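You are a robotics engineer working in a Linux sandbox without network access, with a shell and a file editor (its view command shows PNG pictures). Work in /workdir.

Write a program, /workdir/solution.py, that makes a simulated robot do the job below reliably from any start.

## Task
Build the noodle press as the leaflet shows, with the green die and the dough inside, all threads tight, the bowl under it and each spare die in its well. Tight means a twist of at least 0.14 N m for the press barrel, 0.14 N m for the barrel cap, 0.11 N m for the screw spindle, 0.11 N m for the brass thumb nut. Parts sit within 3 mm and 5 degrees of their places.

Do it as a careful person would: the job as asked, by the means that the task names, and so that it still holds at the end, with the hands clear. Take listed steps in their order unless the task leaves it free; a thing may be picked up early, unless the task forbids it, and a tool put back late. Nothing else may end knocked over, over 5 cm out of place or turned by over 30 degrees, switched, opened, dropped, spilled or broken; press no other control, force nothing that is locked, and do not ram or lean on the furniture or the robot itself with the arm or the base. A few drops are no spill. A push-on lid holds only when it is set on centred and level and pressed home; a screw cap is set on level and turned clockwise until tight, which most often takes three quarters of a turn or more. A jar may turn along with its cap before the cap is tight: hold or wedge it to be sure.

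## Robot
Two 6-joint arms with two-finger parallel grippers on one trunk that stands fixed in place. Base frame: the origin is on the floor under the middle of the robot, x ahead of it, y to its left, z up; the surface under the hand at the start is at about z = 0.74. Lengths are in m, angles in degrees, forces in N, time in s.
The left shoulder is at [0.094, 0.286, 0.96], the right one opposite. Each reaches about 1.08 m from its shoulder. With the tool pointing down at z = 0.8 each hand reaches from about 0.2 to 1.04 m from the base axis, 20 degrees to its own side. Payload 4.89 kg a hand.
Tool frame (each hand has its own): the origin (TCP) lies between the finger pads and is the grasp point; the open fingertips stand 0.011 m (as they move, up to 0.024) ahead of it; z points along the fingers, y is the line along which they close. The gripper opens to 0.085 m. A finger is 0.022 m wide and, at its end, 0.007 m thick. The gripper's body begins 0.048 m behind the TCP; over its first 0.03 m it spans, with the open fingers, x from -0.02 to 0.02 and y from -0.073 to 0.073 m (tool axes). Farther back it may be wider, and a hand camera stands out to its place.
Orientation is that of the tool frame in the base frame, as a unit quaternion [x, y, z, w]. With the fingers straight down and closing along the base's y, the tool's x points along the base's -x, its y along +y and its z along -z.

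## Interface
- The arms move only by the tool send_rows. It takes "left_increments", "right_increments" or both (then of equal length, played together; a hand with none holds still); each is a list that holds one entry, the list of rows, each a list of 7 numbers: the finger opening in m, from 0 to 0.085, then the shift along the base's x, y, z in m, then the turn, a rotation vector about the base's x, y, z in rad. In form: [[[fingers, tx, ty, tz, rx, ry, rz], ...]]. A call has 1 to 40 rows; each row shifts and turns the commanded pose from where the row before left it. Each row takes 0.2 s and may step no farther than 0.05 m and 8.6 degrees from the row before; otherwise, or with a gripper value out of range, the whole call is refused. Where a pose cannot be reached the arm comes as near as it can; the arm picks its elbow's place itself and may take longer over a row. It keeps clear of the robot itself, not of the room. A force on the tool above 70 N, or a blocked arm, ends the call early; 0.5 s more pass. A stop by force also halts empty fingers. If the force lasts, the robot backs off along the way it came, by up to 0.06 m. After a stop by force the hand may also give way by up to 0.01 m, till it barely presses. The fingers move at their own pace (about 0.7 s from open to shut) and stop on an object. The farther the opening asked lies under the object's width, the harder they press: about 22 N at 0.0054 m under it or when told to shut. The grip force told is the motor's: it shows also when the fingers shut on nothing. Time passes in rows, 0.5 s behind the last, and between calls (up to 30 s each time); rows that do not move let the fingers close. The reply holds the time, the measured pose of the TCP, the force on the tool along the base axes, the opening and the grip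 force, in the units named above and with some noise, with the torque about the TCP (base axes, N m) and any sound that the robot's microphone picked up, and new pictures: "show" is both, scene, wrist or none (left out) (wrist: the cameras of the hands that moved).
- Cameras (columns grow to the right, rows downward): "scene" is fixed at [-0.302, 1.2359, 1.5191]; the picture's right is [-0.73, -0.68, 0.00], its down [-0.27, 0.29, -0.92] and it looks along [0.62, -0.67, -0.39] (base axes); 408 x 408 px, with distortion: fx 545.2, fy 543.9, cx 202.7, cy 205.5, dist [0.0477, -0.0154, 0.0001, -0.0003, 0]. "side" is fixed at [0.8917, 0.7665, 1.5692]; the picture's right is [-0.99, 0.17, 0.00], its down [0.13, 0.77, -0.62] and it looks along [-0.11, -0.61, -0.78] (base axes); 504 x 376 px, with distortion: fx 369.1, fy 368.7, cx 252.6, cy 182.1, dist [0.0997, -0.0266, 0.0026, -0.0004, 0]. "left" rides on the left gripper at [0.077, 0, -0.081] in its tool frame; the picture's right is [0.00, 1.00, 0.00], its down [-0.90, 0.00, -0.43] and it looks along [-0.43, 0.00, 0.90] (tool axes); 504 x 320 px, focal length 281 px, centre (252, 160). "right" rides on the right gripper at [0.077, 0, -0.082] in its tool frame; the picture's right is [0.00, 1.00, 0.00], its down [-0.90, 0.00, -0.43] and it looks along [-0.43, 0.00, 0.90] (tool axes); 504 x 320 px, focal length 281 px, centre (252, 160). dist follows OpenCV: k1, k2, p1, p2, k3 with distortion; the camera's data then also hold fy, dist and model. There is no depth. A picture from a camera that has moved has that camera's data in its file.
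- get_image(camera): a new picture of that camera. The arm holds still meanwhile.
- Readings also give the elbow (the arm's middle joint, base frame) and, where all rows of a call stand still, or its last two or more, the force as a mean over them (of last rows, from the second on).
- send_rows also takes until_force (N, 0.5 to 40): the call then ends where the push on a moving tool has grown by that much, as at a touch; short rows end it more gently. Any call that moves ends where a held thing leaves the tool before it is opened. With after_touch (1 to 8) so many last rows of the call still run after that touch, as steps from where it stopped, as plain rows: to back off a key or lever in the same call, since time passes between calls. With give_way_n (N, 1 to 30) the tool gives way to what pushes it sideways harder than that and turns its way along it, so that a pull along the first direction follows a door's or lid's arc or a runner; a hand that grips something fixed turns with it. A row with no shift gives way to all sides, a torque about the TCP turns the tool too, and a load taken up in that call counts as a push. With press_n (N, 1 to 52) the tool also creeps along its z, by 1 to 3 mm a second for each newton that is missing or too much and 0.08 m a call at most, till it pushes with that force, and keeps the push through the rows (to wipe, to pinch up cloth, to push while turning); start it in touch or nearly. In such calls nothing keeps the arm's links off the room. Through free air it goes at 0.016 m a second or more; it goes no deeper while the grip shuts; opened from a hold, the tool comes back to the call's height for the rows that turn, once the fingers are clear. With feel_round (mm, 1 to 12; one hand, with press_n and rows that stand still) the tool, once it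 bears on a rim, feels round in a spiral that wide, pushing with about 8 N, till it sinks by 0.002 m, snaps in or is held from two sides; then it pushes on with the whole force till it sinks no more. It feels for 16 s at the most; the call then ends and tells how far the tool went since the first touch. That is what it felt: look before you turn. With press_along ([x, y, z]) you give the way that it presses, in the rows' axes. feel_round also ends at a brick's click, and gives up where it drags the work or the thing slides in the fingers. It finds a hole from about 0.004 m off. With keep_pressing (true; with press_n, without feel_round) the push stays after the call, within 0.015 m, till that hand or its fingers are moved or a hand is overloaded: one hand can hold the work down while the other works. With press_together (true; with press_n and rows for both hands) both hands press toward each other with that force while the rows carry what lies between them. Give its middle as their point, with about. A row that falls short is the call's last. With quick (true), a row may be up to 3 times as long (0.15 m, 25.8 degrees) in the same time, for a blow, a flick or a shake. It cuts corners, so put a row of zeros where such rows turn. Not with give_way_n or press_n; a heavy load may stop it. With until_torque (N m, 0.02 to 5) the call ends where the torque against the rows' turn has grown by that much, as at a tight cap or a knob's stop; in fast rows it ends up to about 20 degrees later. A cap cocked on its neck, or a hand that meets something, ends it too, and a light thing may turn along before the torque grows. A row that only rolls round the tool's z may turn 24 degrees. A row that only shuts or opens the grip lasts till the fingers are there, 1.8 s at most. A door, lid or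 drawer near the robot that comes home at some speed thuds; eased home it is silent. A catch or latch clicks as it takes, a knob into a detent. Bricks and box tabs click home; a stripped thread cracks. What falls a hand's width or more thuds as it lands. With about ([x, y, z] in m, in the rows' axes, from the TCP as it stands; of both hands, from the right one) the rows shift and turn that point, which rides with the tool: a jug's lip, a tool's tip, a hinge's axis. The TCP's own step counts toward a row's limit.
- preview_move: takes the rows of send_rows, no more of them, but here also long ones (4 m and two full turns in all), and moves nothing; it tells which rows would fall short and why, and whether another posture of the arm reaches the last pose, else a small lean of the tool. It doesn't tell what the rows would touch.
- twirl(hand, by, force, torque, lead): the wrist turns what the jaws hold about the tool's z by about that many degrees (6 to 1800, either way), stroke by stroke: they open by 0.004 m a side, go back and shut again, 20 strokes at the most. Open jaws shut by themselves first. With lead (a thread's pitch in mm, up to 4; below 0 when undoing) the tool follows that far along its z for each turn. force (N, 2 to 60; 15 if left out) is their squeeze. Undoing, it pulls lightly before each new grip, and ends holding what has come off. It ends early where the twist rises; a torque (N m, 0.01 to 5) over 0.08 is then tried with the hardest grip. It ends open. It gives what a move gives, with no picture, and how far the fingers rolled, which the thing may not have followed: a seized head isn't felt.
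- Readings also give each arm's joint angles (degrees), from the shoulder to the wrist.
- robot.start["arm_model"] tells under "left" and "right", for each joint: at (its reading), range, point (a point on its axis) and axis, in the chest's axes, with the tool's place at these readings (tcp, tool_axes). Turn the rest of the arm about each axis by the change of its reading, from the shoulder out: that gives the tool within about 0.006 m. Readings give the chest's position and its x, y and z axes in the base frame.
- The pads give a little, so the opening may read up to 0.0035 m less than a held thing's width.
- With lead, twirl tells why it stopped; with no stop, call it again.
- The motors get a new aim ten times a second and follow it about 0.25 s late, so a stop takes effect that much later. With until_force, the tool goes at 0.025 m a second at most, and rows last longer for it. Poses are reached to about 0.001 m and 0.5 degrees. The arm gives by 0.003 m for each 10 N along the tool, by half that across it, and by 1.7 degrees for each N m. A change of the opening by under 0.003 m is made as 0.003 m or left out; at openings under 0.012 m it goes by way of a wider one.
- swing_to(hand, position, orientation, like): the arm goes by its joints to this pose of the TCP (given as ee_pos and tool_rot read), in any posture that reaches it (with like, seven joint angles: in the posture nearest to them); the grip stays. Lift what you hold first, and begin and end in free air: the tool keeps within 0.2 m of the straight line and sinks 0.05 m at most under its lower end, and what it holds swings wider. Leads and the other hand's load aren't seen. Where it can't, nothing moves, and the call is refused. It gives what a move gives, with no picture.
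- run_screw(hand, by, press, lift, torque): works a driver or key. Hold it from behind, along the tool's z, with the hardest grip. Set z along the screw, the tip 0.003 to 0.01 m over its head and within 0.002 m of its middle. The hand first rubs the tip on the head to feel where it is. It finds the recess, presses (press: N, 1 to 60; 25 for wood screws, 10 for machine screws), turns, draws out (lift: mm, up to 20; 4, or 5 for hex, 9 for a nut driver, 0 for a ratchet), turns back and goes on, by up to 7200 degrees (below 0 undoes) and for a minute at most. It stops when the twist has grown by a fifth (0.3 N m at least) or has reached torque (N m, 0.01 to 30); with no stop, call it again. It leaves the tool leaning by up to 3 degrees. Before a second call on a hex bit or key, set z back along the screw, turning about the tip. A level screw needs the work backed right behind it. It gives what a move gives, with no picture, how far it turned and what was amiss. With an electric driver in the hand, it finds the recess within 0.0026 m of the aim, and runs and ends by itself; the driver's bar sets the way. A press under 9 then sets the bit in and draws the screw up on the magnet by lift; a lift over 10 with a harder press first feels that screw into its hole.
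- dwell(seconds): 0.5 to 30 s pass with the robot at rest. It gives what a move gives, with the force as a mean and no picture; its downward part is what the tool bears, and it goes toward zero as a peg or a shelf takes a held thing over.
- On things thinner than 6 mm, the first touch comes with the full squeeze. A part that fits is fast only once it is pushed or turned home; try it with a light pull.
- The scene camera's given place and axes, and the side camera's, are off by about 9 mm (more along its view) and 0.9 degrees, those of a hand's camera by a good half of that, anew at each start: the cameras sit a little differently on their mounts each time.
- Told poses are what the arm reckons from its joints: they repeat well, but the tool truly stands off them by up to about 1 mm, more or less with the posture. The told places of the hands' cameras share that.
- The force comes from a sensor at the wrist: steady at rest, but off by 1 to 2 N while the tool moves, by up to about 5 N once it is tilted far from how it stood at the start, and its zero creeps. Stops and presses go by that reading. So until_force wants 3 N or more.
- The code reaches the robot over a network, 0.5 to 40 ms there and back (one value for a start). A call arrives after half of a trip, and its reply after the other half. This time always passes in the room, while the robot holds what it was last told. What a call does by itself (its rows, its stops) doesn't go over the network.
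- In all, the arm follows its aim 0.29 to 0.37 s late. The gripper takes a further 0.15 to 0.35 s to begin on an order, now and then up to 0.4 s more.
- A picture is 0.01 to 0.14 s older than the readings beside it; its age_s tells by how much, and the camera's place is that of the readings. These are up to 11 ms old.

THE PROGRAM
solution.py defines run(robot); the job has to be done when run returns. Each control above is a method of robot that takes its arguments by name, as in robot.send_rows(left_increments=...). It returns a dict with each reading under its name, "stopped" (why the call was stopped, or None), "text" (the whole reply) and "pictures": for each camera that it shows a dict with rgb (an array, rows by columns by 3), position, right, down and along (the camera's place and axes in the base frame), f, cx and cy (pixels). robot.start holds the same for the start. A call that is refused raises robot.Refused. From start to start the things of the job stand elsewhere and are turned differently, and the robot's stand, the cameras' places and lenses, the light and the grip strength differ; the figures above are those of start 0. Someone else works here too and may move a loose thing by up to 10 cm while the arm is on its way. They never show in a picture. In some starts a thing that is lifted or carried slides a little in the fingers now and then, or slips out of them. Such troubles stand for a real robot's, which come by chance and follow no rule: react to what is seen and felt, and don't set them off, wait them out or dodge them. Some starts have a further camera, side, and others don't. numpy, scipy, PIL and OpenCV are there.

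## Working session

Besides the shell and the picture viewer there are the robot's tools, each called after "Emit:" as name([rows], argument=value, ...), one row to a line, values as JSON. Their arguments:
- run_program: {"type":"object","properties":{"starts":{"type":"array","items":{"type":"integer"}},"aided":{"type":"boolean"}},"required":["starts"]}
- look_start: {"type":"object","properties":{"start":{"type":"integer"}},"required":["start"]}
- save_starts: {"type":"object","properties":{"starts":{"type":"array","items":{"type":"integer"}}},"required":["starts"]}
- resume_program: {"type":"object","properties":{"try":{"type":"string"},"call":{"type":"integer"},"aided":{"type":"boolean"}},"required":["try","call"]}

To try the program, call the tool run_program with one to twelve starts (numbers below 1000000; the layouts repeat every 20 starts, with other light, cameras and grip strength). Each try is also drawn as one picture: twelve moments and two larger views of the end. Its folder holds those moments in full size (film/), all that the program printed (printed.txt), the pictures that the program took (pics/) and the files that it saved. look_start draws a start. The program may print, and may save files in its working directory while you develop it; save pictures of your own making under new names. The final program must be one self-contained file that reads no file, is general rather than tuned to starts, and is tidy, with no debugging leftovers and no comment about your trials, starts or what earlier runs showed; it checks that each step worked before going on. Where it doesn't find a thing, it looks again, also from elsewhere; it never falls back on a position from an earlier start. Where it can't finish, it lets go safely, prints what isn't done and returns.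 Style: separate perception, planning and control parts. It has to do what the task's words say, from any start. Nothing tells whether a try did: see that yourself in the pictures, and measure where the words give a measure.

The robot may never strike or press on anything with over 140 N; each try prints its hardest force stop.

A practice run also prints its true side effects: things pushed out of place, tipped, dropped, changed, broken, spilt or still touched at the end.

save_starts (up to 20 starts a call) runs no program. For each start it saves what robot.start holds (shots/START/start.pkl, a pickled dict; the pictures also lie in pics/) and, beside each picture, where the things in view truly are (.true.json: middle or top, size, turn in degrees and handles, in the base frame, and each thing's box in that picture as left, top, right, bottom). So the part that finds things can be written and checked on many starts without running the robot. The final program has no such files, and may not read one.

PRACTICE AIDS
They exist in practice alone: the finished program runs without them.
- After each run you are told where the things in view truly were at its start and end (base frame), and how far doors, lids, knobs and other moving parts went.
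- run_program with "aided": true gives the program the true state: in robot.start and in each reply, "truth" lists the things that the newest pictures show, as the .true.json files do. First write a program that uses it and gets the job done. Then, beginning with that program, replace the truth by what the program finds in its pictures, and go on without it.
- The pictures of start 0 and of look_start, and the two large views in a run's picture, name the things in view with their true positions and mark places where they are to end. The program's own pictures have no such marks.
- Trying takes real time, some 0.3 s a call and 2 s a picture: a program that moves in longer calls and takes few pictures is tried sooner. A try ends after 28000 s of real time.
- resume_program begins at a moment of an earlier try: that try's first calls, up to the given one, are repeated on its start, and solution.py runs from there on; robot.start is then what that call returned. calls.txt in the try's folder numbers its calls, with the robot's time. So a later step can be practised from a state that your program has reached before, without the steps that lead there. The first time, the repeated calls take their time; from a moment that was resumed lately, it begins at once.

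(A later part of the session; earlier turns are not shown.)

```bash
cd /workdir && cat src/00_header.py src/10_geometry.py src/20_shapes.py src/25_catalogue.py
```

```text
"""Builds the noodle press in the order of its leaflet.

The file has five parts: models (geometry, shapes, the catalogue of things), perception, planning, control,
and the job, which strings them together and checks every step.
"""
import itertools
from dataclasses import dataclass
from functools import cached_property, lru_cache

import cv2
import numpy as np
from scipy.spatial.transform import Rotation

# ----------------------------------------------------------------------------
# Geometry: poses are 4 x 4 matrices, lengths are metres
# ----------------------------------------------------------------------------
MM = 0.001
UP = np.array([0.0, 0.0, 1.0])
TOOL_DOWN = np.diag([-1.0, 1.0, -1.0])


def unit(v):
    v = np.asarray(v, float)
    return v / np.maximum(np.linalg.norm(v, axis=-1, keepdims=True), 1e-12)


def turn(axis, degrees):
    """The rotation about an axis, given as 'x', 'y', 'z' or as a vector."""
    if isinstance(axis, str):
        axis = np.eye(3)['xyz'.index(axis)]
    return Rotation.from_rotvec(unit(axis) * np.radians(degrees)).as_matrix()


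def pose(position=(0, 0, 0), rotation=None):
    result = np.eye(4)
    result[:3, 3] = position
    if rotation is not None:
        result[:3, :3] = rotation
    return result


def twist(step):
    """The pose for a shift and a rotation vector."""
    return pose(step[:3], Rotation.from_rotvec(step[3:]).as_matrix())


def inverse(a):
    return pose(-a[:3, :3].T @ a[:3, 3], a[:3, :3].T)


def apply(a, points):
    return np.asarray(points) @ a[:3, :3].T + a[:3, 3]


def shifted(a, shift):
    return pose(a[:3, 3] + shift, a[:3, :3])


def raised(a, height):
    return shifted(a, height * UP)


def rotation_between(a, b):
    """The rotation vector, in base axes, that turns pose a into pose b."""
    return Rotation.from_matrix(b[:3, :3] @ a[:3, :3].T).as_rotvec()


def angle_between(u, v):
    return np.degrees(np.arccos(np.clip(unit(u) @ unit(v), -1, 1)))


def bearing(v):
    return np.degrees(np.arctan2(v[1], v[0]))


def heading(degrees):
    return turn('z', degrees)[:, 0]


def wrap(degrees, period=360.0):
    return (degrees + period / 2) % period - period / 2


def level_distance(a, b):
    return float(np.linalg.norm(a[:2, 3] - b[:2, 3]))


def lattice(*ranges):
    return np.stack(np.meshgrid(*ranges, indexing='ij'), axis=-1).reshape(-1, len(ranges))


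def steps(reach, step):
    """Evenly spaced values from -reach to reach, with zero among them."""
    count = int(np.ceil(reach / step - 1e-6))
    return np.linspace(-reach, reach, 2 * count + 1)


def turned_about(a, point, rotation):
    return pose(point + rotation @ (a[:3, 3] - point), rotation @ a[:3, :3])


def tool_axes(yaw, lean=0.0):
    """Fingers down, the camera looking toward the bearing yaw, the fingertips leaning that way by lean."""
    return turn('z', yaw) @ turn('y', -lean) @ TOOL_DOWN


# ----------------------------------------------------------------------------
# Shapes: solids and their visible edges, given in millimetres
# ----------------------------------------------------------------------------
def ray_span(starts, end, low, high):
    """The fractions of the way from each start to end at which a ray enters and leaves a box."""
    way = np.where(np.abs(end - starts) < 1e-9, 1e-9, end - starts)
    near, far = (low - starts) / way, (high - starts) / way
    enter = np.maximum(np.minimum(near, far).max(axis=1), 1.5 * MM / np.linalg.norm(way, axis=1))
    return enter, np.minimum(np.maximum(near, far).min(axis=1), 1.0)


class Turned:
    """A solid of revolution about an upright axis; its profile is a polygon of (radius, height)."""
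    CELL = 0.25 * MM
    BORDER = 80

    def __init__(self, profile, at=(0, 0)):
        self.profile = np.array(profile, float) * MM
        self.at = np.array([*at, 0.0]) * MM
        radius, top = self.profile.max(axis=0)
        self.low = self.at + [-radius, -radius, self.profile[:, 1].min()]
        self.high = self.at + [radius, radius, top]
        cells = np.round(self.profile / self.CELL).astype(np.int32) + [0, self.BORDER]
        section = np.zeros(cells.max(0)[::-1] + self.BORDER, np.uint8)
        cv2.fillPoly(section, [cells], 1)
        outside, inside = (cv2.distanceTransform(mask, cv2.DIST_L2, 5) for mask in (1 - section, section))
        self.field = (outside - inside) * self.CELL

    def distance(self, points):
        points = points - self.at
        column = np.hypot(points[..., 0], points[..., 1]) / self.CELL
        row = points[..., 2] / self.CELL + self.BORDER
        near_column = np.minimum(np.round(column), self.field.shape[1] - 1).astype(int)
        near_row = np.clip(np.round(row), 0, self.field.shape[0] - 1).astype(int)
        beyond = np.maximum(np.hypot(column - near_column, row - near_row) - 1, 0)
        return self.field[near_row, near_column] + beyond * self.CELL

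    def hides(self, points, eye):
        enter, leave = ray_span(points, eye, self.low, self.high)
        hidden = enter < leave
        if hidden.any():
            fractions = np.linspace(enter[hidden], leave[hidden], 40)[..., None]
            hidden[hidden] = (self.distance(points[hidden] + fractions * (eye - points[hidden])) < 0).any(axis=0)
        return hidden

    def hulls(self):
        """Point sets whose convex hulls together cover the solid's outline."""
        circle = np.array([heading(a) for a in range(0, 360, 15)])
        rings = [self.at + radius * circle + height * UP for radius, height in self.profile]
        pairs = zip(rings, rings[1:], self.profile[:, 1], self.profile[1:, 1])
        return [np.vstack([lower, upper]) for lower, upper, z0, z1 in pairs if z1 > z0]


class Block:
    """A box between two corners, in a frame that may be turned."""

    def __init__(self, low, high, rotation=None):
        self.low, self.high = np.array(low, float) * MM, np.array(high, float) * MM
        self.rotation = np.eye(3) if rotation is None else rotation

    def distance(self, points):
        beyond = np.abs(points @ self.rotation - (self.low + self.high) / 2) - (self.high - self.low) / 2
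        return np.linalg.norm(np.maximum(beyond, 0), axis=-1) + np.minimum(beyond.max(axis=-1), 0)

    def hides(self, points, eye):
        enter, leave = ray_span(points @ self.rotation, eye @ self.rotation, self.low, self.high)
        return enter < leave

    def hulls(self):
        return [np.array(list(itertools.product(*zip(self.low, self.high)))) @ self.rotation.T]


class Circle:
    """A level circular edge."""

    def __init__(self, radius, height, weight=1.0, at=(0, 0)):
        self.weight = weight
        angles = np.linspace(0, 2 * np.pi, int(np.clip(radius * 3.5, 28, 110)), endpoint=False)
        outward = np.c_[np.cos(angles), np.sin(angles), np.zeros_like(angles)]
        self.points = (outward * radius + [*at, height]) * MM
        self.tangents = np.cross(UP, outward)

    def sample(self, eye):
        return self.points, self.tangents


class Line:
    """A straight edge."""

    def __init__(self, start, end, weight=1.0):
        self.weight = weight
        start, end = np.array(start, float), np.array(end, float)
        count = int(np.clip(np.linalg.norm(end - start) / 1.8, 5, 36))
        self.points = (start + np.outer((np.arange(count) + 0.7) / (count + 0.4), end - start)) * MM
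        self.tangents = np.tile(unit(end - start), (count, 1))

    def sample(self, eye):
        return self.points, self.tangents


class Flank:
    """The two outlines of a cylinder or cone about z, between two (radius, height) pairs."""

    def __init__(self, lower, upper, weight=1.0):
        self.weight = weight
        self.lower, self.upper = np.array(lower, float) * MM, np.array(upper, float) * MM
        count = int(np.clip((upper[1] - lower[1]) / 1.6, 4, 30))
        self.stations = self.lower + np.outer((np.arange(count) + 0.5) / count, self.upper - self.lower)

    def sample(self, eye):
        slope = (self.upper[0] - self.lower[0]) / (self.upper[1] - self.lower[1])
        cosine = (self.lower[0] + slope * (eye[2] - self.lower[1])) / max(np.hypot(eye[0], eye[1]), 1e-6)
        if abs(cosine) > 0.9:
            return np.zeros((0, 3)), np.zeros((0, 3))
        points, tangents = [], []
        for side in (-1, 1):
            outward = heading(bearing(eye) + side * np.degrees(np.arccos(cosine)))
            points.append(np.outer(self.stations[:, 0], outward) + np.outer(self.stations[:, 1], UP))
            tangents.append(np.tile(unit(slope * outward + UP), (len(self.stations), 1)))
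        return np.vstack(points), np.vstack(tangents)


def rectangle(low, high, height, weight=1.0, corner=0.0):
    """The four edges of a level rectangle, without its rounded corners."""
    (x0, y0), (x1, y1) = low, high
    return ([Line((x0 + corner, y, height), (x1 - corner, y, height), weight) for y in (y0, y1)]
            + [Line((x, y0 + corner, height), (x, y1 - corner, height), weight) for x in (x0, x1)])


class Shape:
    """Solids, which take up room and hide what lies behind them, and the edges that show in a picture."""

    def __init__(self, solids, edges=()):
        self.solids, self.edges = solids, edges
        self.hulls = [hull for solid in solids for hull in solid.hulls()]
        self.corners = np.vstack(self.hulls)
        self.middle = (self.corners.min(0) + self.corners.max(0)) / 2
        self.radius = np.linalg.norm(self.corners - self.middle, axis=1).max()

    @cached_property
    def filling(self):
        """A lattice of points inside the solids."""
        low, high = self.corners.min(0), self.corners.max(0)
        spacing = max(1.5 * MM, self.radius / 28)
        points = lattice(*(np.arange(a + 0.5 * MM, b, spacing) for a, b in zip(low, high)))
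        return points[self.distance(points) < 0]

    def distance(self, points):
        return np.min([solid.distance(points) for solid in self.solids], axis=0)

    def hides(self, points, eye):
        return np.any([solid.hides(points, eye) for solid in self.solids], axis=0)

    def visible_edges(self, eye):
        """Points, tangents and weights of the edges as seen from eye, all in the shape's frame."""
        samples = [edge.sample(eye) for edge in self.edges]
        points, tangents = (np.vstack(column) for column in zip(*samples))
        weights = np.concatenate([np.full(len(s[0]), edge.weight) for s, edge in zip(samples, self.edges)])
        seen = ~self.hides(points + 0.4 * MM * UP, eye)
        seen[~seen] = ~self.hides(points[~seen] + 0.7 * MM * unit(points[~seen] * [1, 1, 0]), eye)
        return points[seen], tangents[seen], weights[seen]


# ----------------------------------------------------------------------------
# The catalogue: the things on the table, each in a frame with its foot at z = 0
# ----------------------------------------------------------------------------
@dataclass(eq=False)
class Thing:
    name: str
    shape: Shape
    colours: tuple
    period: float = 0.0     # the turn about z that brings it onto itself; 0 for a round thing
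    width: float = 0.0      # between the fingers
    tips: float = 0.0       # height of the fingertips' ends when it is held from above
    waists: tuple = ()      # the width and the height, in millimetres, of each band that the fingers can take
    lying: tuple = ()       # tilt of its axis and height of its origin when it lies on its side
    squash: float = 0.0     # how far the fingers may press into a soft thing
    mark: Shape = None      # the part that shows its colours, where that is not the whole

    def __post_init__(self):
        self.mark = self.mark or self.shape

    @property
    def height(self):
        return self.shape.corners[:, 2].max()

    @property
    def postures(self):
        return ('upright', 'lying') if self.lying else ('upright',)

    def middle(self, place):
        return apply(place, self.shape.middle)


def die(name, colour):
    shape = Shape([Turned([(0, 0), (21, 0), (21, 11), (20, 12), (0, 12)])],
                  [Circle(20.6, 11.4), Circle(20.7, 0.6, 0.4), Flank((21, 1), (21, 11))])
    return Thing(name, shape, (colour,), width=42 * MM, tips=6 * MM, waists=((42, 9),), lying=(90, 21 * MM))


def spoke_edges(angle):
    return [Line(turn('z', angle) @ [15, side, 9.5], turn('z', angle) @ [35, side, 9.5], 0.6) for side in (-3.6, 3.6)]


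COLLAR_AT = (-35, 0)
WELLS_AT = {'orange die': (98, 0), 'blue die': (98, 60), 'white die': (98, -60)}

STAND = Thing('stand', Shape(
    [Block((-135, -95, 0), (135, 95, 20)), Block((-115, -30, 80), (45, 30, 86)),
     Block((-115, -30, 20), (-109, 30, 80)), Block((39, -30, 20), (45, 30, 80)),
     Turned([(18, 86), (24.3, 86), (24.3, 100), (21.5, 100), (21.5, 97), (18, 97)], COLLAR_AT),
     Block((-77.5, 36, 20), (-70.5, 43, 34)), Block((0.5, 36, 20), (7.5, 43, 34))],
    [*rectangle((-135, -95), (135, 95), 20, corner=12), *rectangle((-115, -30), (45, 30), 86),
     Circle(24.3, 100, at=COLLAR_AT), Circle(18, 97, 0.5, COLLAR_AT),
     *(Circle(22, 20, 0.7, at) for at in WELLS_AT.values())]), ('brown', 'red', 'orange'), period=360)
LEAFLET = Thing('leaflet', Shape(
    [Block((-210, 0, 0), (210, 3, 304), turn('x', -29.2)), Block((-210, 0, 0), (210, 193, 3)),
     Block((-210, 187, -32), (210, 190, 236), turn('x', 9.6))],
    [Line((-205, 0, 1), (0, 0, 1)), Line((0, 0, 1), (205, 0, 1)), Line((-205, 148, 265), (205, 148, 265), 0.3),
     *(Line((x, 2, 4), (x, 100, 179)) for x in (-210, 210))]), ('pale',), period=360)
HOLDER = Thing('spindle holder', Shape(
    [Block((-35, -35, 0), (35, 35, 30))],
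    [*rectangle((-35, -35), (35, 35), 30, 0.5, corner=6), Circle(6.8, 30, 2.0)]), ('dark',), period=90,
    mark=Shape([Turned([(0, 28), (6.5, 28), (6.5, 30), (0, 30)])]))
SAUCER = Thing('saucer', Shape([Turned([(0, 0), (37.5, 0), (37.5, 6), (0, 6)])], [Circle(37.5, 4)]), ('mint',))

GREEN_DIE, ORANGE_DIE = die('green die', 'green'), die('orange die', 'orange')
BLUE_DIE, WHITE_DIE = die('blue die', 'blue'), die('white die', 'pale')
BOWL = Thing('bowl', Shape(
    [Turned([(0, 0), (47.6, 0), (55.5, 43), (54, 44), (52.6, 43), (45.5, 3), (0, 3)])],
    [Circle(55.5, 42.4), Circle(52.7, 43), Circle(47.6, 0.6, 0.3), Flank((48.5, 3), (54.5, 39), 0.5)]),
    ('pale',), width=4 * MM)
BARREL = Thing('barrel', Shape(
    [Turned([(26, 0), (29.8, 0), (29.8, 24), (21.8, 24), (21.8, 92), (18.7, 92), (18.7, 20), (26, 20)])],
    [Circle(29.2, 0), Circle(29.3, 24), Circle(26.2, 0, 0.5), Circle(18.6, 91.6), Circle(21.7, 91.7),
     Flank((29.8, 1), (29.8, 23)), Flank((21.8, 26), (21.8, 90), 1.5)]),
    ('pale',), width=44 * MM, tips=62 * MM, waists=((44, 50),), lying=(96.8, 32.4 * MM))
DOUGH = Thing('dough', Shape(
    [Turned([(0, 0), (14, 0), (17.2, 4), (17.2, 38), (14, 42), (0, 42)])],
    [Circle(16.2, 40.3), Circle(16.2, 1.7, 0.4), Flank((17.2, 5), (17.2, 37), 2.0)]),
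    ('pale',), width=34.5 * MM, tips=27 * MM, waists=((34.5, 24),), lying=(90, 17.2 * MM), squash=4 * MM)
PISTON = Thing('piston', Shape(
    [Turned([(0, 0), (18.4, 0), (18.4, 12), (7, 12), (7, 28), (0, 28)])],
    [Circle(18.3, 11.7), Circle(6.6, 27.7), Circle(18.3, 0.4, 0.4), Flank((18.3, 1), (18.3, 11)),
     Flank((7, 13), (7, 27))]),
    ('brass',), width=14 * MM, tips=17 * MM, waists=((14, 23), (36.8, 7)), lying=(90, 18.4 * MM))
CAP = Thing('cap', Shape(
    [Turned([(24, 0), (28.8, 0), (28.8, 18), (12.1, 18), (12.1, 28), (7.8, 28), (6, 26), (6, 14), (24, 14)])],
    [Circle(28.4, 17.9), Circle(12.1, 27.9), Circle(6, 26.5), Circle(28.5, 0.3, 0.3),
     Flank((28.7, 1), (28.7, 17)), Flank((12.1, 19), (12.1, 27), 0.5)]),
    ('pale',), width=57.5 * MM, tips=4 * MM, waists=((57.5, 12),), lying=(90, 28.8 * MM))
SPINDLE = Thing('spindle', Shape(
    [Turned([(0, 0), (5.4, 0), (5.4, 54), (13.8, 54), (13.8, 66.5), (6.5, 66.5), (6.5, 78), (3.8, 78), (3.8, 92),
             (0, 92)])],
    [Circle(13.2, 54.2), Circle(13.2, 66.4), Circle(4.5, 0.3), Circle(2.5, 91.6, 0.5), Flank((5.2, 3), (5.2, 52)),
     Flank((13.6, 55), (13.6, 65.5), 2.0), Flank((3.8, 80), (3.8, 90))]),
    ('pale',), width=27.5 * MM, tips=53 * MM, waists=((27.5, 60),), lying=(82, 5.5 * MM))
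WHEEL = Thing('wheel', Shape(
    [Turned([(36.5, 0), (45, 0), (45, 9), (43, 12), (38.5, 12), (36.5, 9)]),
     Turned([(0, 0), (13.2, 0), (13.2, 12), (0, 12)]),
     Block((-37, -3.5, 2), (37, 3.5, 9.5)), Block((-3.5, -37, 2), (3.5, 37, 9.5))],
    [Circle(45, 8.5, 0.6), Circle(13.2, 11.8), *rectangle((-5.8, -5.8), (5.8, 5.8), 11.8, 2.0),
     *(edge for angle in range(0, 360, 90) for edge in spoke_edges(angle))]),
    ('red',), period=90, width=32.5 * MM, tips=2 * MM)
NUT = Thing('thumb nut', Shape(
    [Turned([(0, 0), (8.2, 0), (8.2, 6), (12.9, 6), (12.9, 17), (12, 18), (0, 18)])],
    [Circle(12.3, 17.5), Circle(12.7, 6, 0.6), Circle(8.2, 0, 0.3), Flank((12.8, 7), (12.8, 17))]),
    ('brass',), width=25.5 * MM, tips=7 * MM, waists=((25.5, 13),), lying=(90, 12.9 * MM))

SPARE_DIES = (ORANGE_DIE, BLUE_DIE, WHITE_DIE)
LOOSE_THINGS = (BOWL, WHEEL, SAUCER, BARREL, CAP, GREEN_DIE, *SPARE_DIES, DOUGH, SPINDLE, PISTON, NUT, HOLDER)

FULLY_OPEN = 0.085
CAMERA_AT = np.array([0.077, 0.0, -0.081])
CAMERA_ALONG = unit([-0.43, 0.0, 0.90])


def fingertip_reach(opening):
    """How far the fingertips stand ahead of the TCP: the fingers swing on links as they close."""
    return float(np.sqrt(0.057 ** 2 - (opening / 2 - 0.0053) ** 2) - 0.0325)


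def finger_pieces(opening):
    """A finger's pad, its back and its links: half their width along x and their outline in y and z, in millimetres."""
    half, tip = opening / 2 / MM, fingertip_reach(opening) / MM
    knuckle = (62 + half * 0.2, -64 - half * 0.5)
    return [(11, [(half, tip), (half + 7, tip), (half + 7, tip - 38), (half, tip - 38)]),
            (8, [(half + 7, tip - 2), (half + 13, tip - 9), (half + 14, tip - 38), (half + 7, tip - 38)]),
            (19, [(half + 2, tip - 39), (half + 28, tip - 42), (half + 28, tip - 54), (half + 2, tip - 52)]),
            (19, [(half + 2, tip - 45), (half + 14, tip - 45), (20, -84), (6, -84)]),
            (14, [(half + 18, tip - 50), (half + 30, tip - 45), knuckle, (knuckle[0] - 12, knuckle[1] - 8)])]


def finger_hulls(opening):
    """Convex pieces of both fingers in the tool frame, as corner points."""
    return [np.array([(x, side * y, z) for x in (-depth, depth) for y, z in outline]) * MM
            for side in (-1, 1) for depth, outline in finger_pieces(opening)]
```

```bash
cd /workdir && cat src/30_view.py src/35_fit.py
```

```text
# ----------------------------------------------------------------------------
# Perception: pictures of the hands' cameras
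# ----------------------------------------------------------------------------
# Hues are (log red/green, log green/blue), counted from the hue of the table top.
HUES = {'wood': [(0.0, 0.0), (0.03, 0.08), (-0.03, -0.08), (0.07, 0.02)],
        'pale': [(-0.17, -0.32), (-0.11, -0.22), (-0.22, -0.45)],
        'brass': [(0.02, 0.28), (0.08, 0.5), (0.17, 0.7), (-0.08, 0.3)],
        'orange': [(0.35, 0.2), (0.45, 0.45), (0.6, 0.7)],
        'brown': [(0.2, -0.1), (0.25, 0.1), (0.14, -0.2)],
        'red': [(0.5, -0.25), (0.75, -0.25), (1.0, -0.2)],
        'green': [(-0.75, 0.1), (-0.5, 0.05)],
        'mint': [(-0.55, -0.15), (-0.42, -0.2)],
        'blue': [(-0.75, -0.92), (-0.5, -0.8)]}


def paint(mask, polygon):
    hull = cv2.convexHull(np.round(np.clip(polygon, -3000, 3000) * 4).astype(np.int32))
    cv2.fillConvexPoly(mask, hull, 1, shift=2)


def grown(mask, pixels):
    return cv2.dilate(mask, cv2.getStructuringElement(cv2.MORPH_ELLIPSE, (2 * pixels + 1,) * 2))


class Camera:
    """A hand's camera: how it really sits on its mount, and the hue in which it shows the table."""

    def __init__(self):
        self.mount = np.eye(4)
        self.calibrated = False
        self.wood = np.zeros(2)

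    def learn_wood(self, views):
        hues = np.vstack([view.hues[::4, ::4][view.image[::4, ::4, 1] > 60] for view in views])
        self.wood = np.median(hues[(hues[:, 0] > 0.04) & (hues[:, 0] < 0.4) & (hues[:, 1] > 0.18)], axis=0)


class View:
    """One picture, with the place of the camera that took it."""
    DIRECTIONS = 8

    def __init__(self, picture, camera, tool, opening):
        axes = np.column_stack([picture['right'], picture['down'], picture['along']])
        self.told = pose(picture['position'], Rotation.from_matrix(axes).as_matrix())
        self.focal, self.centre = picture['f'], np.array([picture['cx'], picture['cy']]) - 0.5
        self.image = cv2.GaussianBlur(picture['rgb'].astype(np.float32), (0, 0), 0.6)
        self.size = np.array(self.image.shape[1::-1])
        self.camera, self.tool, self.opening = camera, tool, opening
        self.finger_masks = {}

    @property
    def pose(self):
        return self.told @ self.camera.mount

    @property
    def eye(self):
        return self.pose[:3, 3]

    def pixels(self, local):
        return local[..., :2] / np.maximum(local[..., 2:], 0.01) * self.focal + self.centre

    def project(self, points):
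        return self.pixels(apply(inverse(self.pose), points))

    def normals(self, points, tangents):
        along = unit(self.project(points + 0.1 * MM * tangents) - self.project(points))
        return along[:, ::-1] * [-1, 1]

    def silhouette(self, hulls, place):
        mask = np.zeros(self.image.shape[:2], np.uint8)
        for hull in hulls:
            local = apply(inverse(self.pose) @ place, hull)
            if (local[:, 2] > 0.01).sum() > 2:
                paint(mask, self.pixels(local))
        return mask

    @property
    def free(self):
        """The pixels that neither the fingers nor the picture's border spoil."""
        margin = 3 if self.camera.calibrated else 16
        if margin not in self.finger_masks:
            mask = 1 - grown(self.silhouette(finger_hulls(self.opening), self.tool), margin)
            mask[:2], mask[-2:], mask[:, :2], mask[:, -2:] = 0, 0, 0, 0
            self.finger_masks[margin] = mask
        return self.finger_masks[margin]

    def cells(self, pixels):
        column, row = np.moveaxis(np.clip(np.round(pixels), 0, self.size - 1).astype(int), -1, 0)
        return row, column

    def shows(self, points):
        return self.free[self.cells(self.project(points))] > 0

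    @cached_property
    def steepness(self):
        """For every pixel, the cosine of the angle between its ray and straight down."""
        rays = (lattice(*map(np.arange, self.size[::-1]))[:, ::-1] - self.centre) / self.focal
        downward = unit(np.c_[rays, np.ones(len(rays))]) @ self.told[:3, :3].T @ -UP
        return downward.reshape(self.size[::-1]).astype(np.float32)

    @cached_property
    def hues(self):
        logs = np.log(self.image + 6)
        return logs[..., :2] - logs[..., 1:]

    @cached_property
    def shares(self):
        """For each colour, how well every pixel fits it, from 0 to 255."""
        hues = self.hues - self.camera.wood.astype(np.float32)
        misfits = np.array([np.min([np.hypot(hues[..., 0] - u, 0.8 * (hues[..., 1] - v)) for u, v in samples], axis=0)
                            for samples in HUES.values()])
        odds = np.exp((misfits.min(axis=0) - misfits) / 0.025)
        shares = dict(zip(HUES, (255 * odds / odds.sum(axis=0)).astype(np.uint8)))
        brightness = self.image.sum(axis=2)
        darkness = 1 - brightness / (cv2.medianBlur((brightness / 3).astype(np.uint8), 31) * 3.0 + 1)
        shares['dark'] = (255 * np.clip((darkness - 0.35) / 0.2, 0, 1)).astype(np.uint8)
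        return shares

    def share(self, colours):
        return sum(self.shares[colour] for colour in colours).astype(np.float32) / 255

    @cached_property
    def edge_maps(self):
        """For each direction of an edge's normal, how clearly such an edge passes by every pixel."""
        dx, dy = (cv2.Sobel(self.image, cv2.CV_32F, *order, ksize=3) / 8 for order in ((1, 0), (0, 1)))
        angles = np.arange(self.DIRECTIONS) * np.pi / self.DIRECTIONS
        slopes = np.array([np.linalg.norm(dx * np.float32(np.cos(a)) + dy * np.float32(np.sin(a)), axis=2)
                           for a in angles])
        across = np.maximum(slopes - 1.2 * np.roll(slopes, self.DIRECTIONS // 2, axis=0), 0)
        return np.array([cv2.GaussianBlur(255 * layer / (layer + 8), (0, 0), 0.8) * self.free
                         for layer in across]).astype(np.uint8)


# ----------------------------------------------------------------------------
# Perception: fitting a thing's edges to pictures
# ----------------------------------------------------------------------------
class Scene:
    """Where the things are known to be. Mounted parts ride with the stand."""

    def __init__(self, table):
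        self.table = table
        self.top = None
        self.places = {}
        self.mounted = []
        self.lost = {}      # for each thing that has gone astray, where it was last

    def put(self, thing, place):
        if thing is STAND and self.mounted:
            shift = place @ inverse(self.places[STAND])
            self.places.update({part: shift @ self.places[part] for part in self.mounted})
        self.places[thing] = place
        self.lost.pop(thing, None)

    def lose(self, thing):
        self.lost[thing] = thing.middle(self.places[thing])
        if thing not in (STAND, LEAFLET):
            del self.places[thing]

    def on_stand(self, at, height):
        return self.places[STAND] @ pose(np.array([*at, height]) * MM)

    def group(self, thing):
        """The shapes that move as one with a thing, each with its pose in the thing's frame."""
        riders = self.mounted if thing is STAND else []
        return [(thing.shape, np.eye(4))] + [(part.shape, inverse(self.places[STAND]) @ self.places[part])
                                             for part in riders]

    def others(self, thing):
        apart = [thing, *self.lost] + (self.mounted if thing is STAND or STAND in self.lost else [])
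        return [(other.shape, place) for other, place in self.places.items() if other not in apart]


@dataclass
class Leeway:
    """How far a thing may be from where it is expected: a shift along two axes and a turn about the third."""
    shift: float
    turn: float = 0.0
    axes: np.ndarray = None
    lift: float = 0.1 * MM
    tilt: float = 0.01

    def __post_init__(self):
        self.axes = np.eye(3) if self.axes is None else self.axes

    def stiffness(self):
        spread = [self.shift, self.shift, self.lift, *np.radians([self.tilt, self.tilt, self.turn + 0.01])]
        frame = np.kron(np.eye(2), self.axes)
        return frame @ np.diag(1 / np.square(spread)) @ frame.T


def resting_leeway(thing, place, shift):
    """The leeway of a thing that rests on a level surface."""
    turns = thing.period or angle_between(place[:3, 2], UP) % 170 > 10
    return Leeway(shift, np.degrees(0.6 * shift / thing.shape.radius) if turns else 0.0)


@dataclass
class Sighting:
    place: np.ndarray
    support: float      # the share of the edges in view that the pictures confirm
    seen: float         # the share of the edges that is in view, in the best picture


class Outline:
    """The edges that one view would show of a thing that is at about this place."""

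    def __init__(self, view, thing, place, scene):
        self.view, self.hub = view, thing.shape.middle
        group = scene.group(thing)
        screens = [(shape, place @ relative) for shape, relative in group] + scene.others(thing)
        columns, whole = [], 0.0
        for shape, relative in group:
            points, tangents, weights = shape.visible_edges(apply(inverse(place @ relative), view.eye))
            whole += weights.sum()
            points, tangents = apply(relative, points), tangents @ relative[:3, :3].T
            world = apply(place, points)
            seen = view.shows(world)
            for screen, at in screens:
                if screen is not shape and seen.any() and self.in_line(screen, at, thing, place):
                    seen[seen] = ~screen.hides(apply(inverse(at), world[seen]), apply(inverse(at), view.eye))
            columns.append((points[seen], tangents[seen], weights[seen]))
        self.points, self.tangents, self.weights = (np.concatenate(column) for column in zip(*columns))
        self.seen = self.weights.sum() / max(whole, 1e-6)

    def in_line(self, screen, at, thing, place):
        first, second = apply(at, screen.middle) - self.view.eye, thing.middle(place) - self.view.eye
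        widths = [screen.radius / np.linalg.norm(first), thing.shape.radius / np.linalg.norm(second)]
        return np.radians(angle_between(first, second)) < np.arcsin(np.minimum(widths, 1)).sum()

    def votes(self, place, shifts):
        """How well the picture's edges agree with the outline, for each shift of the place."""
        view, every = self.view, len(self.points) // 160 + 1
        points = apply(place, self.points[::every])
        normals = view.normals(points, self.tangents[::every] @ place[:3, :3].T)
        layers = np.round(np.arctan2(normals[:, 1], normals[:, 0]) / np.pi * view.DIRECTIONS).astype(np.int32)
        local = apply(inverse(view.pose), points).astype(np.float32)
        moves = (shifts @ view.pose[:3, :3]).astype(np.float32)
        scale = view.focal / np.maximum(local[:, 2] + moves[:, 2:], 0.01)
        columns, rows = (np.clip((local[:, k] + moves[:, k, None]) * scale + float(view.centre[k] + 0.5),
                                 0, int(view.size[k] - 1)).astype(np.int32) for k in (0, 1))
        return view.edge_maps[layers % view.DIRECTIONS, rows, columns] @ (every * self.weights[::every])

    def match(self, place, reach):
        """Finds the picture's edge beside every point, at most reach pixels away."""
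        points = apply(place, self.points)
        pixels = self.view.project(points)
        self.normals = self.view.normals(points, self.tangents @ place[:3, :3].T)
        offsets = steps(reach + 0.5, 0.25)
        probes = (pixels[:, None] + offsets[:, None] * self.normals[:, None]).astype(np.float32)
        profiles = cv2.remap(self.view.image, probes[..., 0], probes[..., 1], cv2.INTER_CUBIC,
                             borderMode=cv2.BORDER_REPLICATE)
        slopes, offsets = np.linalg.norm(profiles[:, 4:] - profiles[:, :-4], axis=2), offsets[2:-2]
        best = (slopes * np.exp(-0.5 * (offsets / reach) ** 2)).argmax(axis=1)
        strength = slopes[np.arange(len(best)), best] * (best > 0) * (best < len(offsets) - 1)
        self.found = pixels + offsets[best, None] * self.normals
        self.clarity = strength ** 2 / (strength ** 2 + 8 ** 2)

    def equations(self, place, tolerance):
        """The matches' misses and weights, and how the misses follow a twist of the thing and of the camera."""
        view, world = self.view, apply(place, self.points)
        local = apply(inverse(view.pose), world)
        misses = np.sum(self.normals * (self.found - view.pixels(local)), axis=1)
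        weights = self.weights * self.clarity / (1 + (misses / tolerance) ** 2)
        inward = -np.sum(self.normals * local[:, :2], axis=1) / local[:, 2]
        by_local = np.c_[self.normals, inward] * view.focal / local[:, 2:]
        by_world = by_local @ view.pose[:3, :3].T
        by_thing = np.c_[by_world, np.cross(world - apply(place, self.hub), by_world)]
        return misses, weights, by_thing, -np.c_[by_local, np.cross(local, by_local)]


def nudged(thing, place, step):
    return shifted(turned_about(place, thing.middle(place), twist(step)[:3, :3]), step[:3])


def outlines_of(views, thing, place, scene):
    outlines = [Outline(view, thing, place, scene) for view in views]
    return [outline for outline in outlines if len(outline.points) >= 8]


def support_of(outlines, place):
    for outline in outlines:
        outline.match(place, 2.0)
    confirmed = sum(outline.equations(place, 1.0)[1].sum() for outline in outlines)
    return confirmed / max(sum(outline.weights.sum() for outline in outlines), 1e-6)


def outline_gap(view, thing, first, second, scene):
    """How many pixels apart the thing's outlines lie for two places, as a root mean square."""
    outline = Outline(view, thing, first, scene)
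    points = apply(first, outline.points)
    moves = view.project(apply(second, outline.points)) - view.project(points)
    across = np.sum(moves * view.normals(points, outline.tangents @ first[:3, :3].T), axis=1)
    return float(np.sqrt(np.average(across ** 2, weights=outline.weights)))


def align(views, thing, guess, scene, leeway):
    """The place within the leeway at which the outline gathers the most votes."""
    pixel = min(np.linalg.norm(thing.middle(guess) - view.eye) / view.focal for view in views)
    reach = steps(leeway.shift, max(1.5 * pixel, leeway.shift / 14))
    lifts = steps(leeway.lift, 4 * MM) if leeway.lift > 2 * MM else [0.0]
    shifts = lattice(reach, reach, lifts) @ leeway.axes.T
    outlines, best, most = outlines_of(views, thing, guess, scene), guess, 0.0
    for angle in steps(leeway.turn, np.degrees(2.5 * pixel / thing.shape.radius)) if outlines else ():
        place = turned_about(guess, thing.middle(guess), turn(leeway.axes[:, 2], angle))
        votes = sum(outline.votes(place, shifts) for outline in outlines)
        if votes.max() > most:
            best, most = shifted(place, shifts[votes.argmax()]), votes.max()
    return best


def locate(views, thing, guess, scene, leeway):
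    """Fits a thing near the guess: first by votes, then by least squares on the matched edges."""
    place = align(views, thing, guess, scene, leeway)
    stiffness, total = leeway.stiffness(), np.zeros(6)
    for reaches in ((3.0, 2.5), (2.0, 1.5, 1.5)):
        outlines = outlines_of(views, thing, place, scene)
        if not outlines:
            return Sighting(place, 0.0, 0.0)
        for reach in reaches:
            normal, pull = stiffness.copy(), -stiffness @ total
            for outline in outlines:
                outline.match(place, reach)
                misses, weights, by_thing, _ = outline.equations(place, 0.4 * reach)
                normal += by_thing.T @ (weights[:, None] * by_thing) / EDGE_REDUNDANCY
                pull += by_thing.T @ (weights * misses) / EDGE_REDUNDANCY
            step = np.linalg.solve(normal, pull)
            place, total = nudged(thing, place, step), total + step
    return Sighting(place, support_of(outlines, place), max(outline.seen for outline in outlines))


EDGE_REDUNDANCY = 4.0


def calibrate(camera, views, scene):
    """Finds the camera's mount and the stand's place from views all round the stand. Returns the worst support."""
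    place = scene.places[STAND]
    outlines = []
    for view in views:
        own = locate([view], STAND, place, scene, Leeway(0.024, 2.5, lift=0.024, tilt=1.0)).place
        for outline in outlines_of([view], STAND, own, scene):
            outline.match(own, 2.0)
            outlines.append(outline)
    stiffness = np.diag(1 / np.square([0.05, 0.05, 1e-5, 1e-5, 1e-5, 0.1, 0.005, 0.005, 0.005, 0.01, 0.01, 0.01]))
    total = np.zeros(12)
    for tolerance in (30, 10, 4, 2, 1.2, 1.0, 0.8, 0.6, 0.6):
        normal, pull = stiffness.copy(), -stiffness @ total
        for outline in outlines:
            if tolerance < 2:
                outline.match(place, 2.5 * tolerance)
            misses, weights, by_thing, by_mount = outline.equations(place, tolerance)
            slopes = np.c_[by_thing, by_mount]
            normal += slopes.T @ (weights[:, None] * slopes) / EDGE_REDUNDANCY
            pull += slopes.T @ (weights * misses) / EDGE_REDUNDANCY
        step = np.linalg.solve(normal, pull)
        place, camera.mount, total = nudged(STAND, place, step[:6]), camera.mount @ twist(step[6:]), total + step
    return place, [support_of([outline], place) for outline in outlines]
```

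```bash
cd /workdir && cat src/40_search.py src/50_kinematics.py src/55_room.py
```

```text
# ----------------------------------------------------------------------------
# Perception: searching the table for a thing
# ----------------------------------------------------------------------------
MAP_CELL = 3 * MM
MAP_CORNER = np.array([0.2, -0.75])
MAP_SIZE = (350, 500)


def resting_pose(thing, posture, yaw=0.0):
    """How a thing rests on a level surface at z = 0, its middle over the origin."""
    tilt, height = {'upright': (0, 0), 'flipped': (180, thing.height), 'lying': thing.lying}[posture]
    place = pose(height * UP, turn('z', yaw) @ turn('y', tilt))
    return shifted(place, -apply(place, thing.mark.middle) * [1, 1, 0])


def unexplained(view, thing, scene):
    """The pixels that show neither the fingers nor a known thing other than this one."""
    mask = np.zeros_like(view.free)
    for shape, place in scene.others(thing):
        mask |= view.silhouette(shape.hulls, place)
    return view.free & (1 - grown(mask, 1))


def colour_map(views, masks, colours, height):
    """How much every cell of a level plane shows the colours, as a mean over the views."""
    total, weight = np.zeros((2, *MAP_SIZE[::-1]), np.float32)
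    cells = np.array([[MAP_CELL, 0, MAP_CORNER[0]], [0, MAP_CELL, MAP_CORNER[1]], [0, 0, height], [0, 0, 1]])
    for view, mask in zip(views, masks):
        lens = np.array([[view.focal, 0, view.centre[0]], [0, view.focal, view.centre[1]], [0, 0, 1]])
        to_pixels = lens @ (inverse(view.pose) @ cells)[:3]
        trust = mask * view.steepness ** 6 * (view.steepness > 0.5)
        ahead = (np.arange(MAP_SIZE[0]) * to_pixels[2, 0] + np.arange(MAP_SIZE[1])[:, None] * to_pixels[2, 1]
                 + to_pixels[2, 2]) > 0
        for layer, source in ((total, trust * view.share(colours)), (weight, trust)):
            layer += ahead * cv2.warpPerspective(source, to_pixels, MAP_SIZE,
                                                 flags=cv2.INTER_LINEAR | cv2.WARP_INVERSE_MAP)
    return total / (weight + 0.002)


def table_top(views, height):
    """The cells of the map that lie on the table: the hull of the largest wooden area."""
    wood = (colour_map(views, [view.free for view in views], ('wood',), height) > 0.6).astype(np.uint8)
    _, labels, areas, _ = cv2.connectedComponentsWithStats(cv2.erode(wood, np.ones((5, 5), np.uint8)))
    top = np.zeros_like(wood)
    paint(top, np.argwhere(labels == 1 + areas[1:, cv2.CC_STAT_AREA].argmax())[:, ::-1])
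    return top


def footprint_kernel(points):
    """Weights that reward a colour on the points' footprint and count against it just outside."""
    reach = int(np.abs(points[:, :2]).max() / MAP_CELL) + 6
    inside = np.zeros((2 * reach + 1,) * 2, np.uint8)
    columns, rows = np.round(points[:, :2] / MAP_CELL).astype(int).T + reach
    inside[rows, columns] = 1
    inside = cv2.morphologyEx(inside, cv2.MORPH_CLOSE, np.ones((3, 3), np.uint8))
    ring = grown(inside, 4) - grown(inside, 1)
    return (inside / inside.sum() - 0.7 * ring / ring.sum()).astype(np.float32)


def candidates(views, masks, thing, posture, level, region, count):
    """The places at which the colours in the views suggest the thing, the likeliest first."""
    mark = thing.mark
    period = 360 if posture == 'lying' else thing.period
    spacing = 6 if mark.radius > 0.1 else 12
    rests = [raised(resting_pose(thing, posture, yaw), level) for yaw in np.arange(0, max(period, 1), spacing)]
    height = np.percentile(apply(rests[0], mark.filling)[:, 2], 70)
    colour = colour_map(views, masks, thing.colours, height)
    fits = np.array([cv2.filter2D(colour, -1, footprint_kernel(apply(rest, mark.filling))) for rest in rests])
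    best = fits.max(axis=0) * region
    places = []
    while len(places) < count and best.max() > 0.22:
        row, column = np.unravel_index(best.argmax(), best.shape)
        cv2.circle(best, (int(column), int(row)), int(0.5 * thing.shape.radius / MAP_CELL) + 2, 0, -1)
        places.append(shifted(rests[fits[:, row, column].argmax()],
                              [*(MAP_CORNER + MAP_CELL * np.array([column, row])), 0]))
    return places


def colour_agreement(views, masks, thing, place):
    """How well the thing's colours fill its outline at this place, less how far they spill over it."""
    inner, outer = [np.zeros(0)], [np.zeros(1)]
    for view, mask in zip(views, masks):
        share = view.share(thing.colours)
        cells = view.cells(view.project(apply(place, thing.mark.filling)))
        inner.append(share[cells][mask[cells] > 0])
        silhouette = view.silhouette(thing.shape.hulls, place)
        outer.append(share[(grown(silhouette, 6) > grown(silhouette, 2)) & (mask > 0)])
    inner, outer = np.concatenate(inner), np.concatenate(outer)
    return float(inner.mean() - 1.5 * outer.mean()) if len(inner) else 0.0


def best_views(views, masks, thing, place, count):
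    """The views that show the most of a thing from nearest by."""
    points = apply(place, thing.mark.filling[::7])
    worth = [mask[view.cells(view.project(points))].mean() ** 2 / np.linalg.norm(thing.middle(place) - view.eye) ** 2
             for view, mask in zip(views, masks)]
    chosen = [i for i in np.argsort(worth)[::-1][:count] if worth[i] > 0.2 * max(worth)]
    return [views[i] for i in chosen], [masks[i] for i in chosen]


def search(views, thing, scene, postures):
    """The place at which colours and edges speak most for the thing, with its score."""
    masks = [unexplained(view, thing, scene) for view in views]
    calibrated = all(view.camera.calibrated for view in views)
    best, top = None, 0.0
    for posture in postures:
        places = candidates(views, masks, thing, posture, scene.table, scene.top, 5)
        if posture == 'lying' or thing.period == 360:
            places += [turned_about(place, apply(place, thing.mark.middle), turn('z', 180)) for place in places[:3]]
        for guess in places:
            chosen, free = best_views(views, masks, thing, guess, 3 if calibrated else 1)
            if not chosen:
                continue
            turning = 45 if thing.period == 90 else 12 if thing.period or posture == 'lying' else 0
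            leeway = Leeway(max(0.009, 0.16 * thing.shape.radius), turning, lift=0.0005 if calibrated else 0.012)
            sighting = locate(chosen, thing, guess, scene, leeway)
            colour = colour_agreement(chosen, free, thing, sighting.place)
            score = sighting.support * max(colour, 0) * min(1.0, sighting.seen / 0.5)
            if score > top:
                best, top = sighting.place, score
    return best, top




def find_leaflet(views, scene):
    """The leaflet faces the robot: it is a wide block that is not wood, with wood before it and at its sides."""
    masks = [unexplained(view, LEAFLET, scene) for view in views]
    wood = colour_map(views, masks, ('wood',), scene.table)
    other = colour_map(views, masks, [colour for colour in HUES if colour != 'wood'], scene.table) * scene.top
    across, cell = steps(0.2, 0.01), MAP_CELL
    areas = [(other, lattice(across, np.arange(0.005, 0.09, 0.01))),
             (wood, lattice(across, np.arange(-0.035, 0, 0.01))),
             (wood, lattice([-0.24, -0.22, 0.22, 0.24], [-0.005, 0.005, 0.015]))]
    guess, best = None, 0.0
    for yaw in -90 + steps(45, 3):
        fit = 0
        for colour, points in areas:
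            kernel = np.zeros((171, 171), np.float32)
            columns, rows = np.round(points @ turn('z', yaw)[:2, :2].T / cell).astype(int).T + 85
            kernel[rows, columns] = 1 / len(points)
            fit = fit + cv2.filter2D(colour, -1, kernel, borderType=cv2.BORDER_CONSTANT) / len(areas)
        if fit.max() > best:
            row, column = np.unravel_index(fit.argmax(), fit.shape)
            guess, best = pose([*(MAP_CORNER + cell * np.array([column, row])), scene.table], turn('z', yaw)), fit.max()
    return locate(views, LEAFLET, guess, scene, Leeway(0.03, 4.0)).place, float(best)


# ----------------------------------------------------------------------------
# Planning: what an arm can reach
# ----------------------------------------------------------------------------
class Kinematics:
    """Closed-form inverse kinematics of one arm, elbow up, from the model that the robot gives."""
    STRAIGHTEST_ELBOW = 9.0
    ROLL_LIMIT = 168.0

    def __init__(self, model, chest):
        points = np.array(model['point']) + chest
        self.base = np.array([*points[0, :2], points[1, 2]])
        across = unit(model['axis'][1])
        in_plane = points - np.outer(points @ across, across)
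        self.upper_arm = np.linalg.norm(in_plane[3] - in_plane[1])
        self.forearm = np.linalg.norm(in_plane[4] - in_plane[3])
        self.wrist = abs((points[6] - points[4]) @ unit(model['axis'][5]))
        self.hand = abs((np.array(model['tcp']) + chest - points[5]) @ unit(model['axis'][6]))
        self.offset = (points[6] - self.base) @ across
        self.ranges = np.array(model['range'])

    def solve(self, tools):
        """For tool poses (n, 4, 4): whether each is reached, the last joint's roll, and the arm's skeleton."""
        fingers = tools[:, :3, 2]
        wrist = tools[:, :3, 3] - self.hand * fingers
        spoke = (wrist - self.base)[:, :2]
        span = np.maximum(np.linalg.norm(spoke, axis=1), abs(self.offset) + 0.01)
        azimuth = np.arctan2(spoke[:, 1], spoke[:, 0]) - np.arcsin(self.offset / span)
        outward = np.c_[np.cos(azimuth), np.sin(azimuth), np.zeros(len(tools))]
        across = np.cross(UP, outward)
        link = unit(np.cross(fingers, across))
        knuckle = wrist - self.wrist * link
        reach, rise = np.sum((knuckle - self.base) * outward, axis=1), knuckle[:, 2] - self.base[2]
        a, b = self.upper_arm, self.forearm
        bend = np.arccos(np.clip((reach ** 2 + rise ** 2 - a * a - b * b) / (2 * a * b), -1, 1))
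        shoulder = np.arctan2(reach, rise) - np.arctan2(b * np.sin(bend), a + b * np.cos(bend))
        pitch = np.degrees(shoulder + bend - np.arctan2(np.sum(link * outward, axis=1), link[:, 2])) + 90
        roll = np.degrees(np.arctan2(np.sum(tools[:, :3, 1] * -link, axis=1), np.sum(tools[:, :3, 0] * -link, axis=1)))
        reached = ((np.degrees(bend) > self.STRAIGHTEST_ELBOW) & (np.degrees(bend) < self.ranges[3, 1] - 6)
                   & (pitch > self.ranges[4, 0] + 8) & (pitch < self.ranges[4, 1] - 8) & (reach > 0.08)
                   & (np.abs(roll) < self.ROLL_LIMIT) & (np.abs(np.sum(fingers * across, axis=1)) < 0.9))
        elbow = self.base + a * (np.sin(shoulder)[:, None] * outward + np.cos(shoulder)[:, None] * UP)
        side = np.sign(self.offset) * across
        skeleton = [elbow, knuckle - self.offset * across - 0.015 * side, knuckle + 0.015 * side,
                    wrist + 0.015 * link, wrist + 0.13 * fingers]
        return reached, roll, np.stack(skeleton, axis=1)

    def reaches(self, *tools):
        return bool(self.solve(np.array(tools))[0].all())

    def roll(self, tool):
        return float(self.solve(tool[None])[1][0])

    def outward(self, point):
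        """The bearing of the arm's plane when the tool stands upright at point."""
        spoke = (point - self.base)[:2]
        return bearing(spoke) - np.degrees(np.arcsin(self.offset / max(np.linalg.norm(spoke), 0.2)))


# ----------------------------------------------------------------------------
# Planning: the room round a hand, and routes through it
# ----------------------------------------------------------------------------
FAR = 0.05
HAND_BOXES = [((-20, -73, -78), (20, 73, -56)), ((-38, -38, -140), (38, 38, -80)),
              ((30, -19, -118), (99, 19, -84)), ((-58, -22, -123), (-33, 22, -82))]
ARM_RADIUS = 0.06


@lru_cache(maxsize=None)
def hand_surface(opening):
    """Points on the hand, in the tool frame, and the extra room that each of them needs."""
    groups = []
    for index, (depth, outline) in enumerate(finger_pieces(opening)):
        spacing, extra = (4.0, 0.0) if index < 2 else (10.0, 2.0)
        corners = np.array(outline)
        border = np.vstack([np.linspace(a, b, int(np.linalg.norm(b - a) / spacing) + 1, endpoint=False)
                            for a, b in zip(corners, np.roll(corners, 1, axis=0))])
        points = [(x, side * y, z) for x in steps(depth, 1.9 * spacing) for y, z in border for side in (-1, 1)]
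        groups.append((np.array(points), extra))
    for low, high in HAND_BOXES:
        points = lattice(*(np.linspace(a, b, int((b - a) / 18) + 2) for a, b in zip(low, high)))
        groups.append((points[(np.isclose(points, low) | np.isclose(points, high)).any(axis=1)], 4.0))
    return (np.vstack([points for points, _ in groups]) * MM,
            np.concatenate([np.full(len(points), extra) for points, extra in groups]) * MM)


@dataclass
class Load:
    """A thing between the fingers."""
    thing: Thing
    in_hand: np.ndarray     # its pose in the tool frame

    def surface(self):
        points = self.thing.shape.corners
        return apply(self.in_hand, points[::len(points) // 150 + 1])


def posture_of(tool, kinematics):
    """A tool pose as position, swing of the fingers from straight down, and yaw within the wrist's range."""
    swing = unit(np.cross(-UP, tool[:3, 2])) * np.radians(angle_between(-UP, tool[:3, 2]))
    yaw, outward = bearing(-Rotation.from_rotvec(-swing).apply(tool[:3, 0])), kinematics.outward(tool[:3, 3])
    return np.r_[tool[:3, 3], swing, outward + wrap(yaw - outward)]


def sweep(first, last, stride):
    """Tool poses from one posture to another, at most stride and 8 degrees apart, easing in and out."""
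    change = last - first
    strides = max(np.linalg.norm(change[:3]) / stride, (np.degrees(np.linalg.norm(change[3:6])) + abs(change[6])) / 8)
    speeds = np.ones(int(strides) + 3 if strides > 0.3 else 1)
    speeds[[0, -1]] = 0.5
    postures = first + np.outer(np.cumsum(speeds) / speeds.sum(), change)
    return [pose(p[:3], Rotation.from_rotvec(p[3:6]).as_matrix() @ tool_axes(p[6])) for p in postures]


class Workspace:
    """Tells how near one arm comes to the things of the scene, and finds it a clear way."""
    CEILING = 0.40

    def __init__(self, side, kinematics, scene):
        self.side, self.kinematics, self.scene = side, kinematics, scene
        self.sign = 1 if side == 'left' else -1

    def distances(self, points, without=()):
        """How far the points are from the table and the things, counted up to FAR beyond an arm's radius."""
        distances = np.minimum(points[..., 2] - self.scene.table, FAR + ARM_RADIUS)
        low, high = points.reshape(-1, 3).min(axis=0), points.reshape(-1, 3).max(axis=0)
        for thing, place in self.scene.places.items():
            middle, reach = thing.middle(place), thing.shape.radius + FAR + ARM_RADIUS
            if thing not in without and np.linalg.norm(np.clip(middle, low, high) - middle) < reach:
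                near = np.linalg.norm(points - middle, axis=-1) < thing.shape.radius + distances
                distances[near] = np.minimum(distances[near], thing.shape.distance(apply(inverse(place), points[near])))
        return distances

    def reached(self, tools):
        return self.kinematics.solve(tools)[0] & (self.sign * tools[:, 1, 3] > -0.3)

    def gaps(self, tools, opening, without=(), load=None):
        """For each tool pose, the free room at points all over the hand, the arm and the load."""
        points, extra = hand_surface(round(opening, 3))
        if load:
            carried = load.surface()
            points, extra = np.vstack([points, carried]), np.r_[extra, np.zeros(len(carried))]
            without = (*without, load.thing)
        joints = self.kinematics.solve(tools)[2]
        limbs = np.concatenate([joints[:, :-1] + f * np.diff(joints, axis=1) for f in np.linspace(0.2, 1, 5)], axis=1)
        cloud = np.concatenate([points @ tools[:, :3, :3].transpose(0, 2, 1) + tools[:, None, :3, 3], limbs], axis=1)
        return np.minimum(self.distances(cloud, without) - np.r_[extra, np.full(limbs.shape[1], ARM_RADIUS)], FAR)

    def room(self, tools, opening, without=(), load=None):
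        """The least gap over some tool poses; negative where one of them is out of reach."""
        tools = np.array(tools)
        return float(self.gaps(tools, opening, without, load).min()) if self.reached(tools).all() else -1.0

    def line(self, start, goal, stride):
        return sweep(posture_of(start, self.kinematics), posture_of(goal, self.kinematics), stride)

    def lifted(self, tool, height):
        """The pose at that height over this one, drawn toward the shoulder as far as the reach demands."""
        inward = unit((self.kinematics.base - tool[:3, 3]) * [1, 1, 0])
        poses = np.array([shifted(tool, max(height - tool[2, 3], 0) * UP + pull * inward)
                          for pull in np.arange(0, 0.2, 0.015)])
        return poses[self.reached(poses).argmax()]

    def cruising_height(self, start, goal, load):
        """The TCP's height at which the hand passes over all that stands near its way, but for the leaflet."""
        way = np.linspace(start[:2, 3], goal[:2, 3], 12)
        tops = [apply(place, thing.shape.corners)[:, 2].max() for thing, place in self.scene.places.items()
                if thing is not LEAFLET and not (load and thing is load.thing)
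                and np.linalg.norm(way - thing.middle(place)[:2], axis=1).min() < thing.shape.radius + 0.15]
        hanging = [0.025] + [-(load.surface() @ tool[2, :3]).min() for tool in (start, goal) if load]
        return max([self.scene.table + 0.04, *tops]) + 0.025 + max(hanging)

    def route(self, start, goal, opening, load=None):
        """Tool poses that lead up, across and down to the goal clear of everything, or None."""
        stride = 0.03 if load else 0.045
        ends = [float(self.gaps(tool[None], opening, load=load).min()) for tool in (start, goal)]
        lowest = min(start[2, 3], goal[2, 3])
        cruise = max(self.cruising_height(start, goal, load), lowest)
        heights = [cruise, *np.arange(cruise + 0.03, self.scene.table + self.CEILING, 0.03),
                   *np.arange(cruise - 0.02, lowest - 0.02, -0.02)]
        for margin, height in itertools.product((0.022, 0.012, 0.004), heights):
            over_start, over_goal = self.lifted(start, height), self.lifted(goal, height)
            legs = [(start, over_start, min(ends[0] - 2 * MM, margin)), (over_start, over_goal, margin),
                    (over_goal, goal, min(ends[1] - 2 * MM, margin))]
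            if all(self.passable(a, b, opening, load, needed) for a, b, needed in legs):
                return [tool for a, b, _ in legs if not np.allclose(a, b) for tool in self.line(a, b, stride)]
        return None

    def passable(self, start, goal, opening, load, needed):
        tools = np.array(self.line(start, goal, 0.012))
        return np.allclose(start, goal) or (
            self.reached(tools).all() and np.abs(np.diff(self.kinematics.solve(tools)[1])).max(initial=0) < 40
            and self.gaps(tools, opening, load=load).min() >= needed)

    def hover(self, tool, opening):
        """The pose on the fingers' line of approach from which the camera has a good view of their goal."""
        poses = [shifted(tool, -distance * tool[:3, 2]) for distance in np.arange(0.02, 0.061, 0.005)]
        clear = list(itertools.takewhile(lambda p: self.room([p], opening) > 1.5 * MM, poses))
        return (clear or poses[:1])[-1]

    def vantage(self, point, distance, opening, load=None, yaw=0.0):
        """A tool pose from which the camera looks at a point as steeply as it can, or None."""
        for steep, turned in itertools.product((0, 12, 25, 40), (0, 45, -45, 90, -90, 135, -135)):
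            axes = tool_axes(self.kinematics.outward(point) + wrap(yaw + turned), steep - 25.5)
            tool = pose(point - axes @ (CAMERA_AT + distance * CAMERA_ALONG), axes)
            if self.room([tool], opening, load=load) > 0.025:
                return tool
        return None
```

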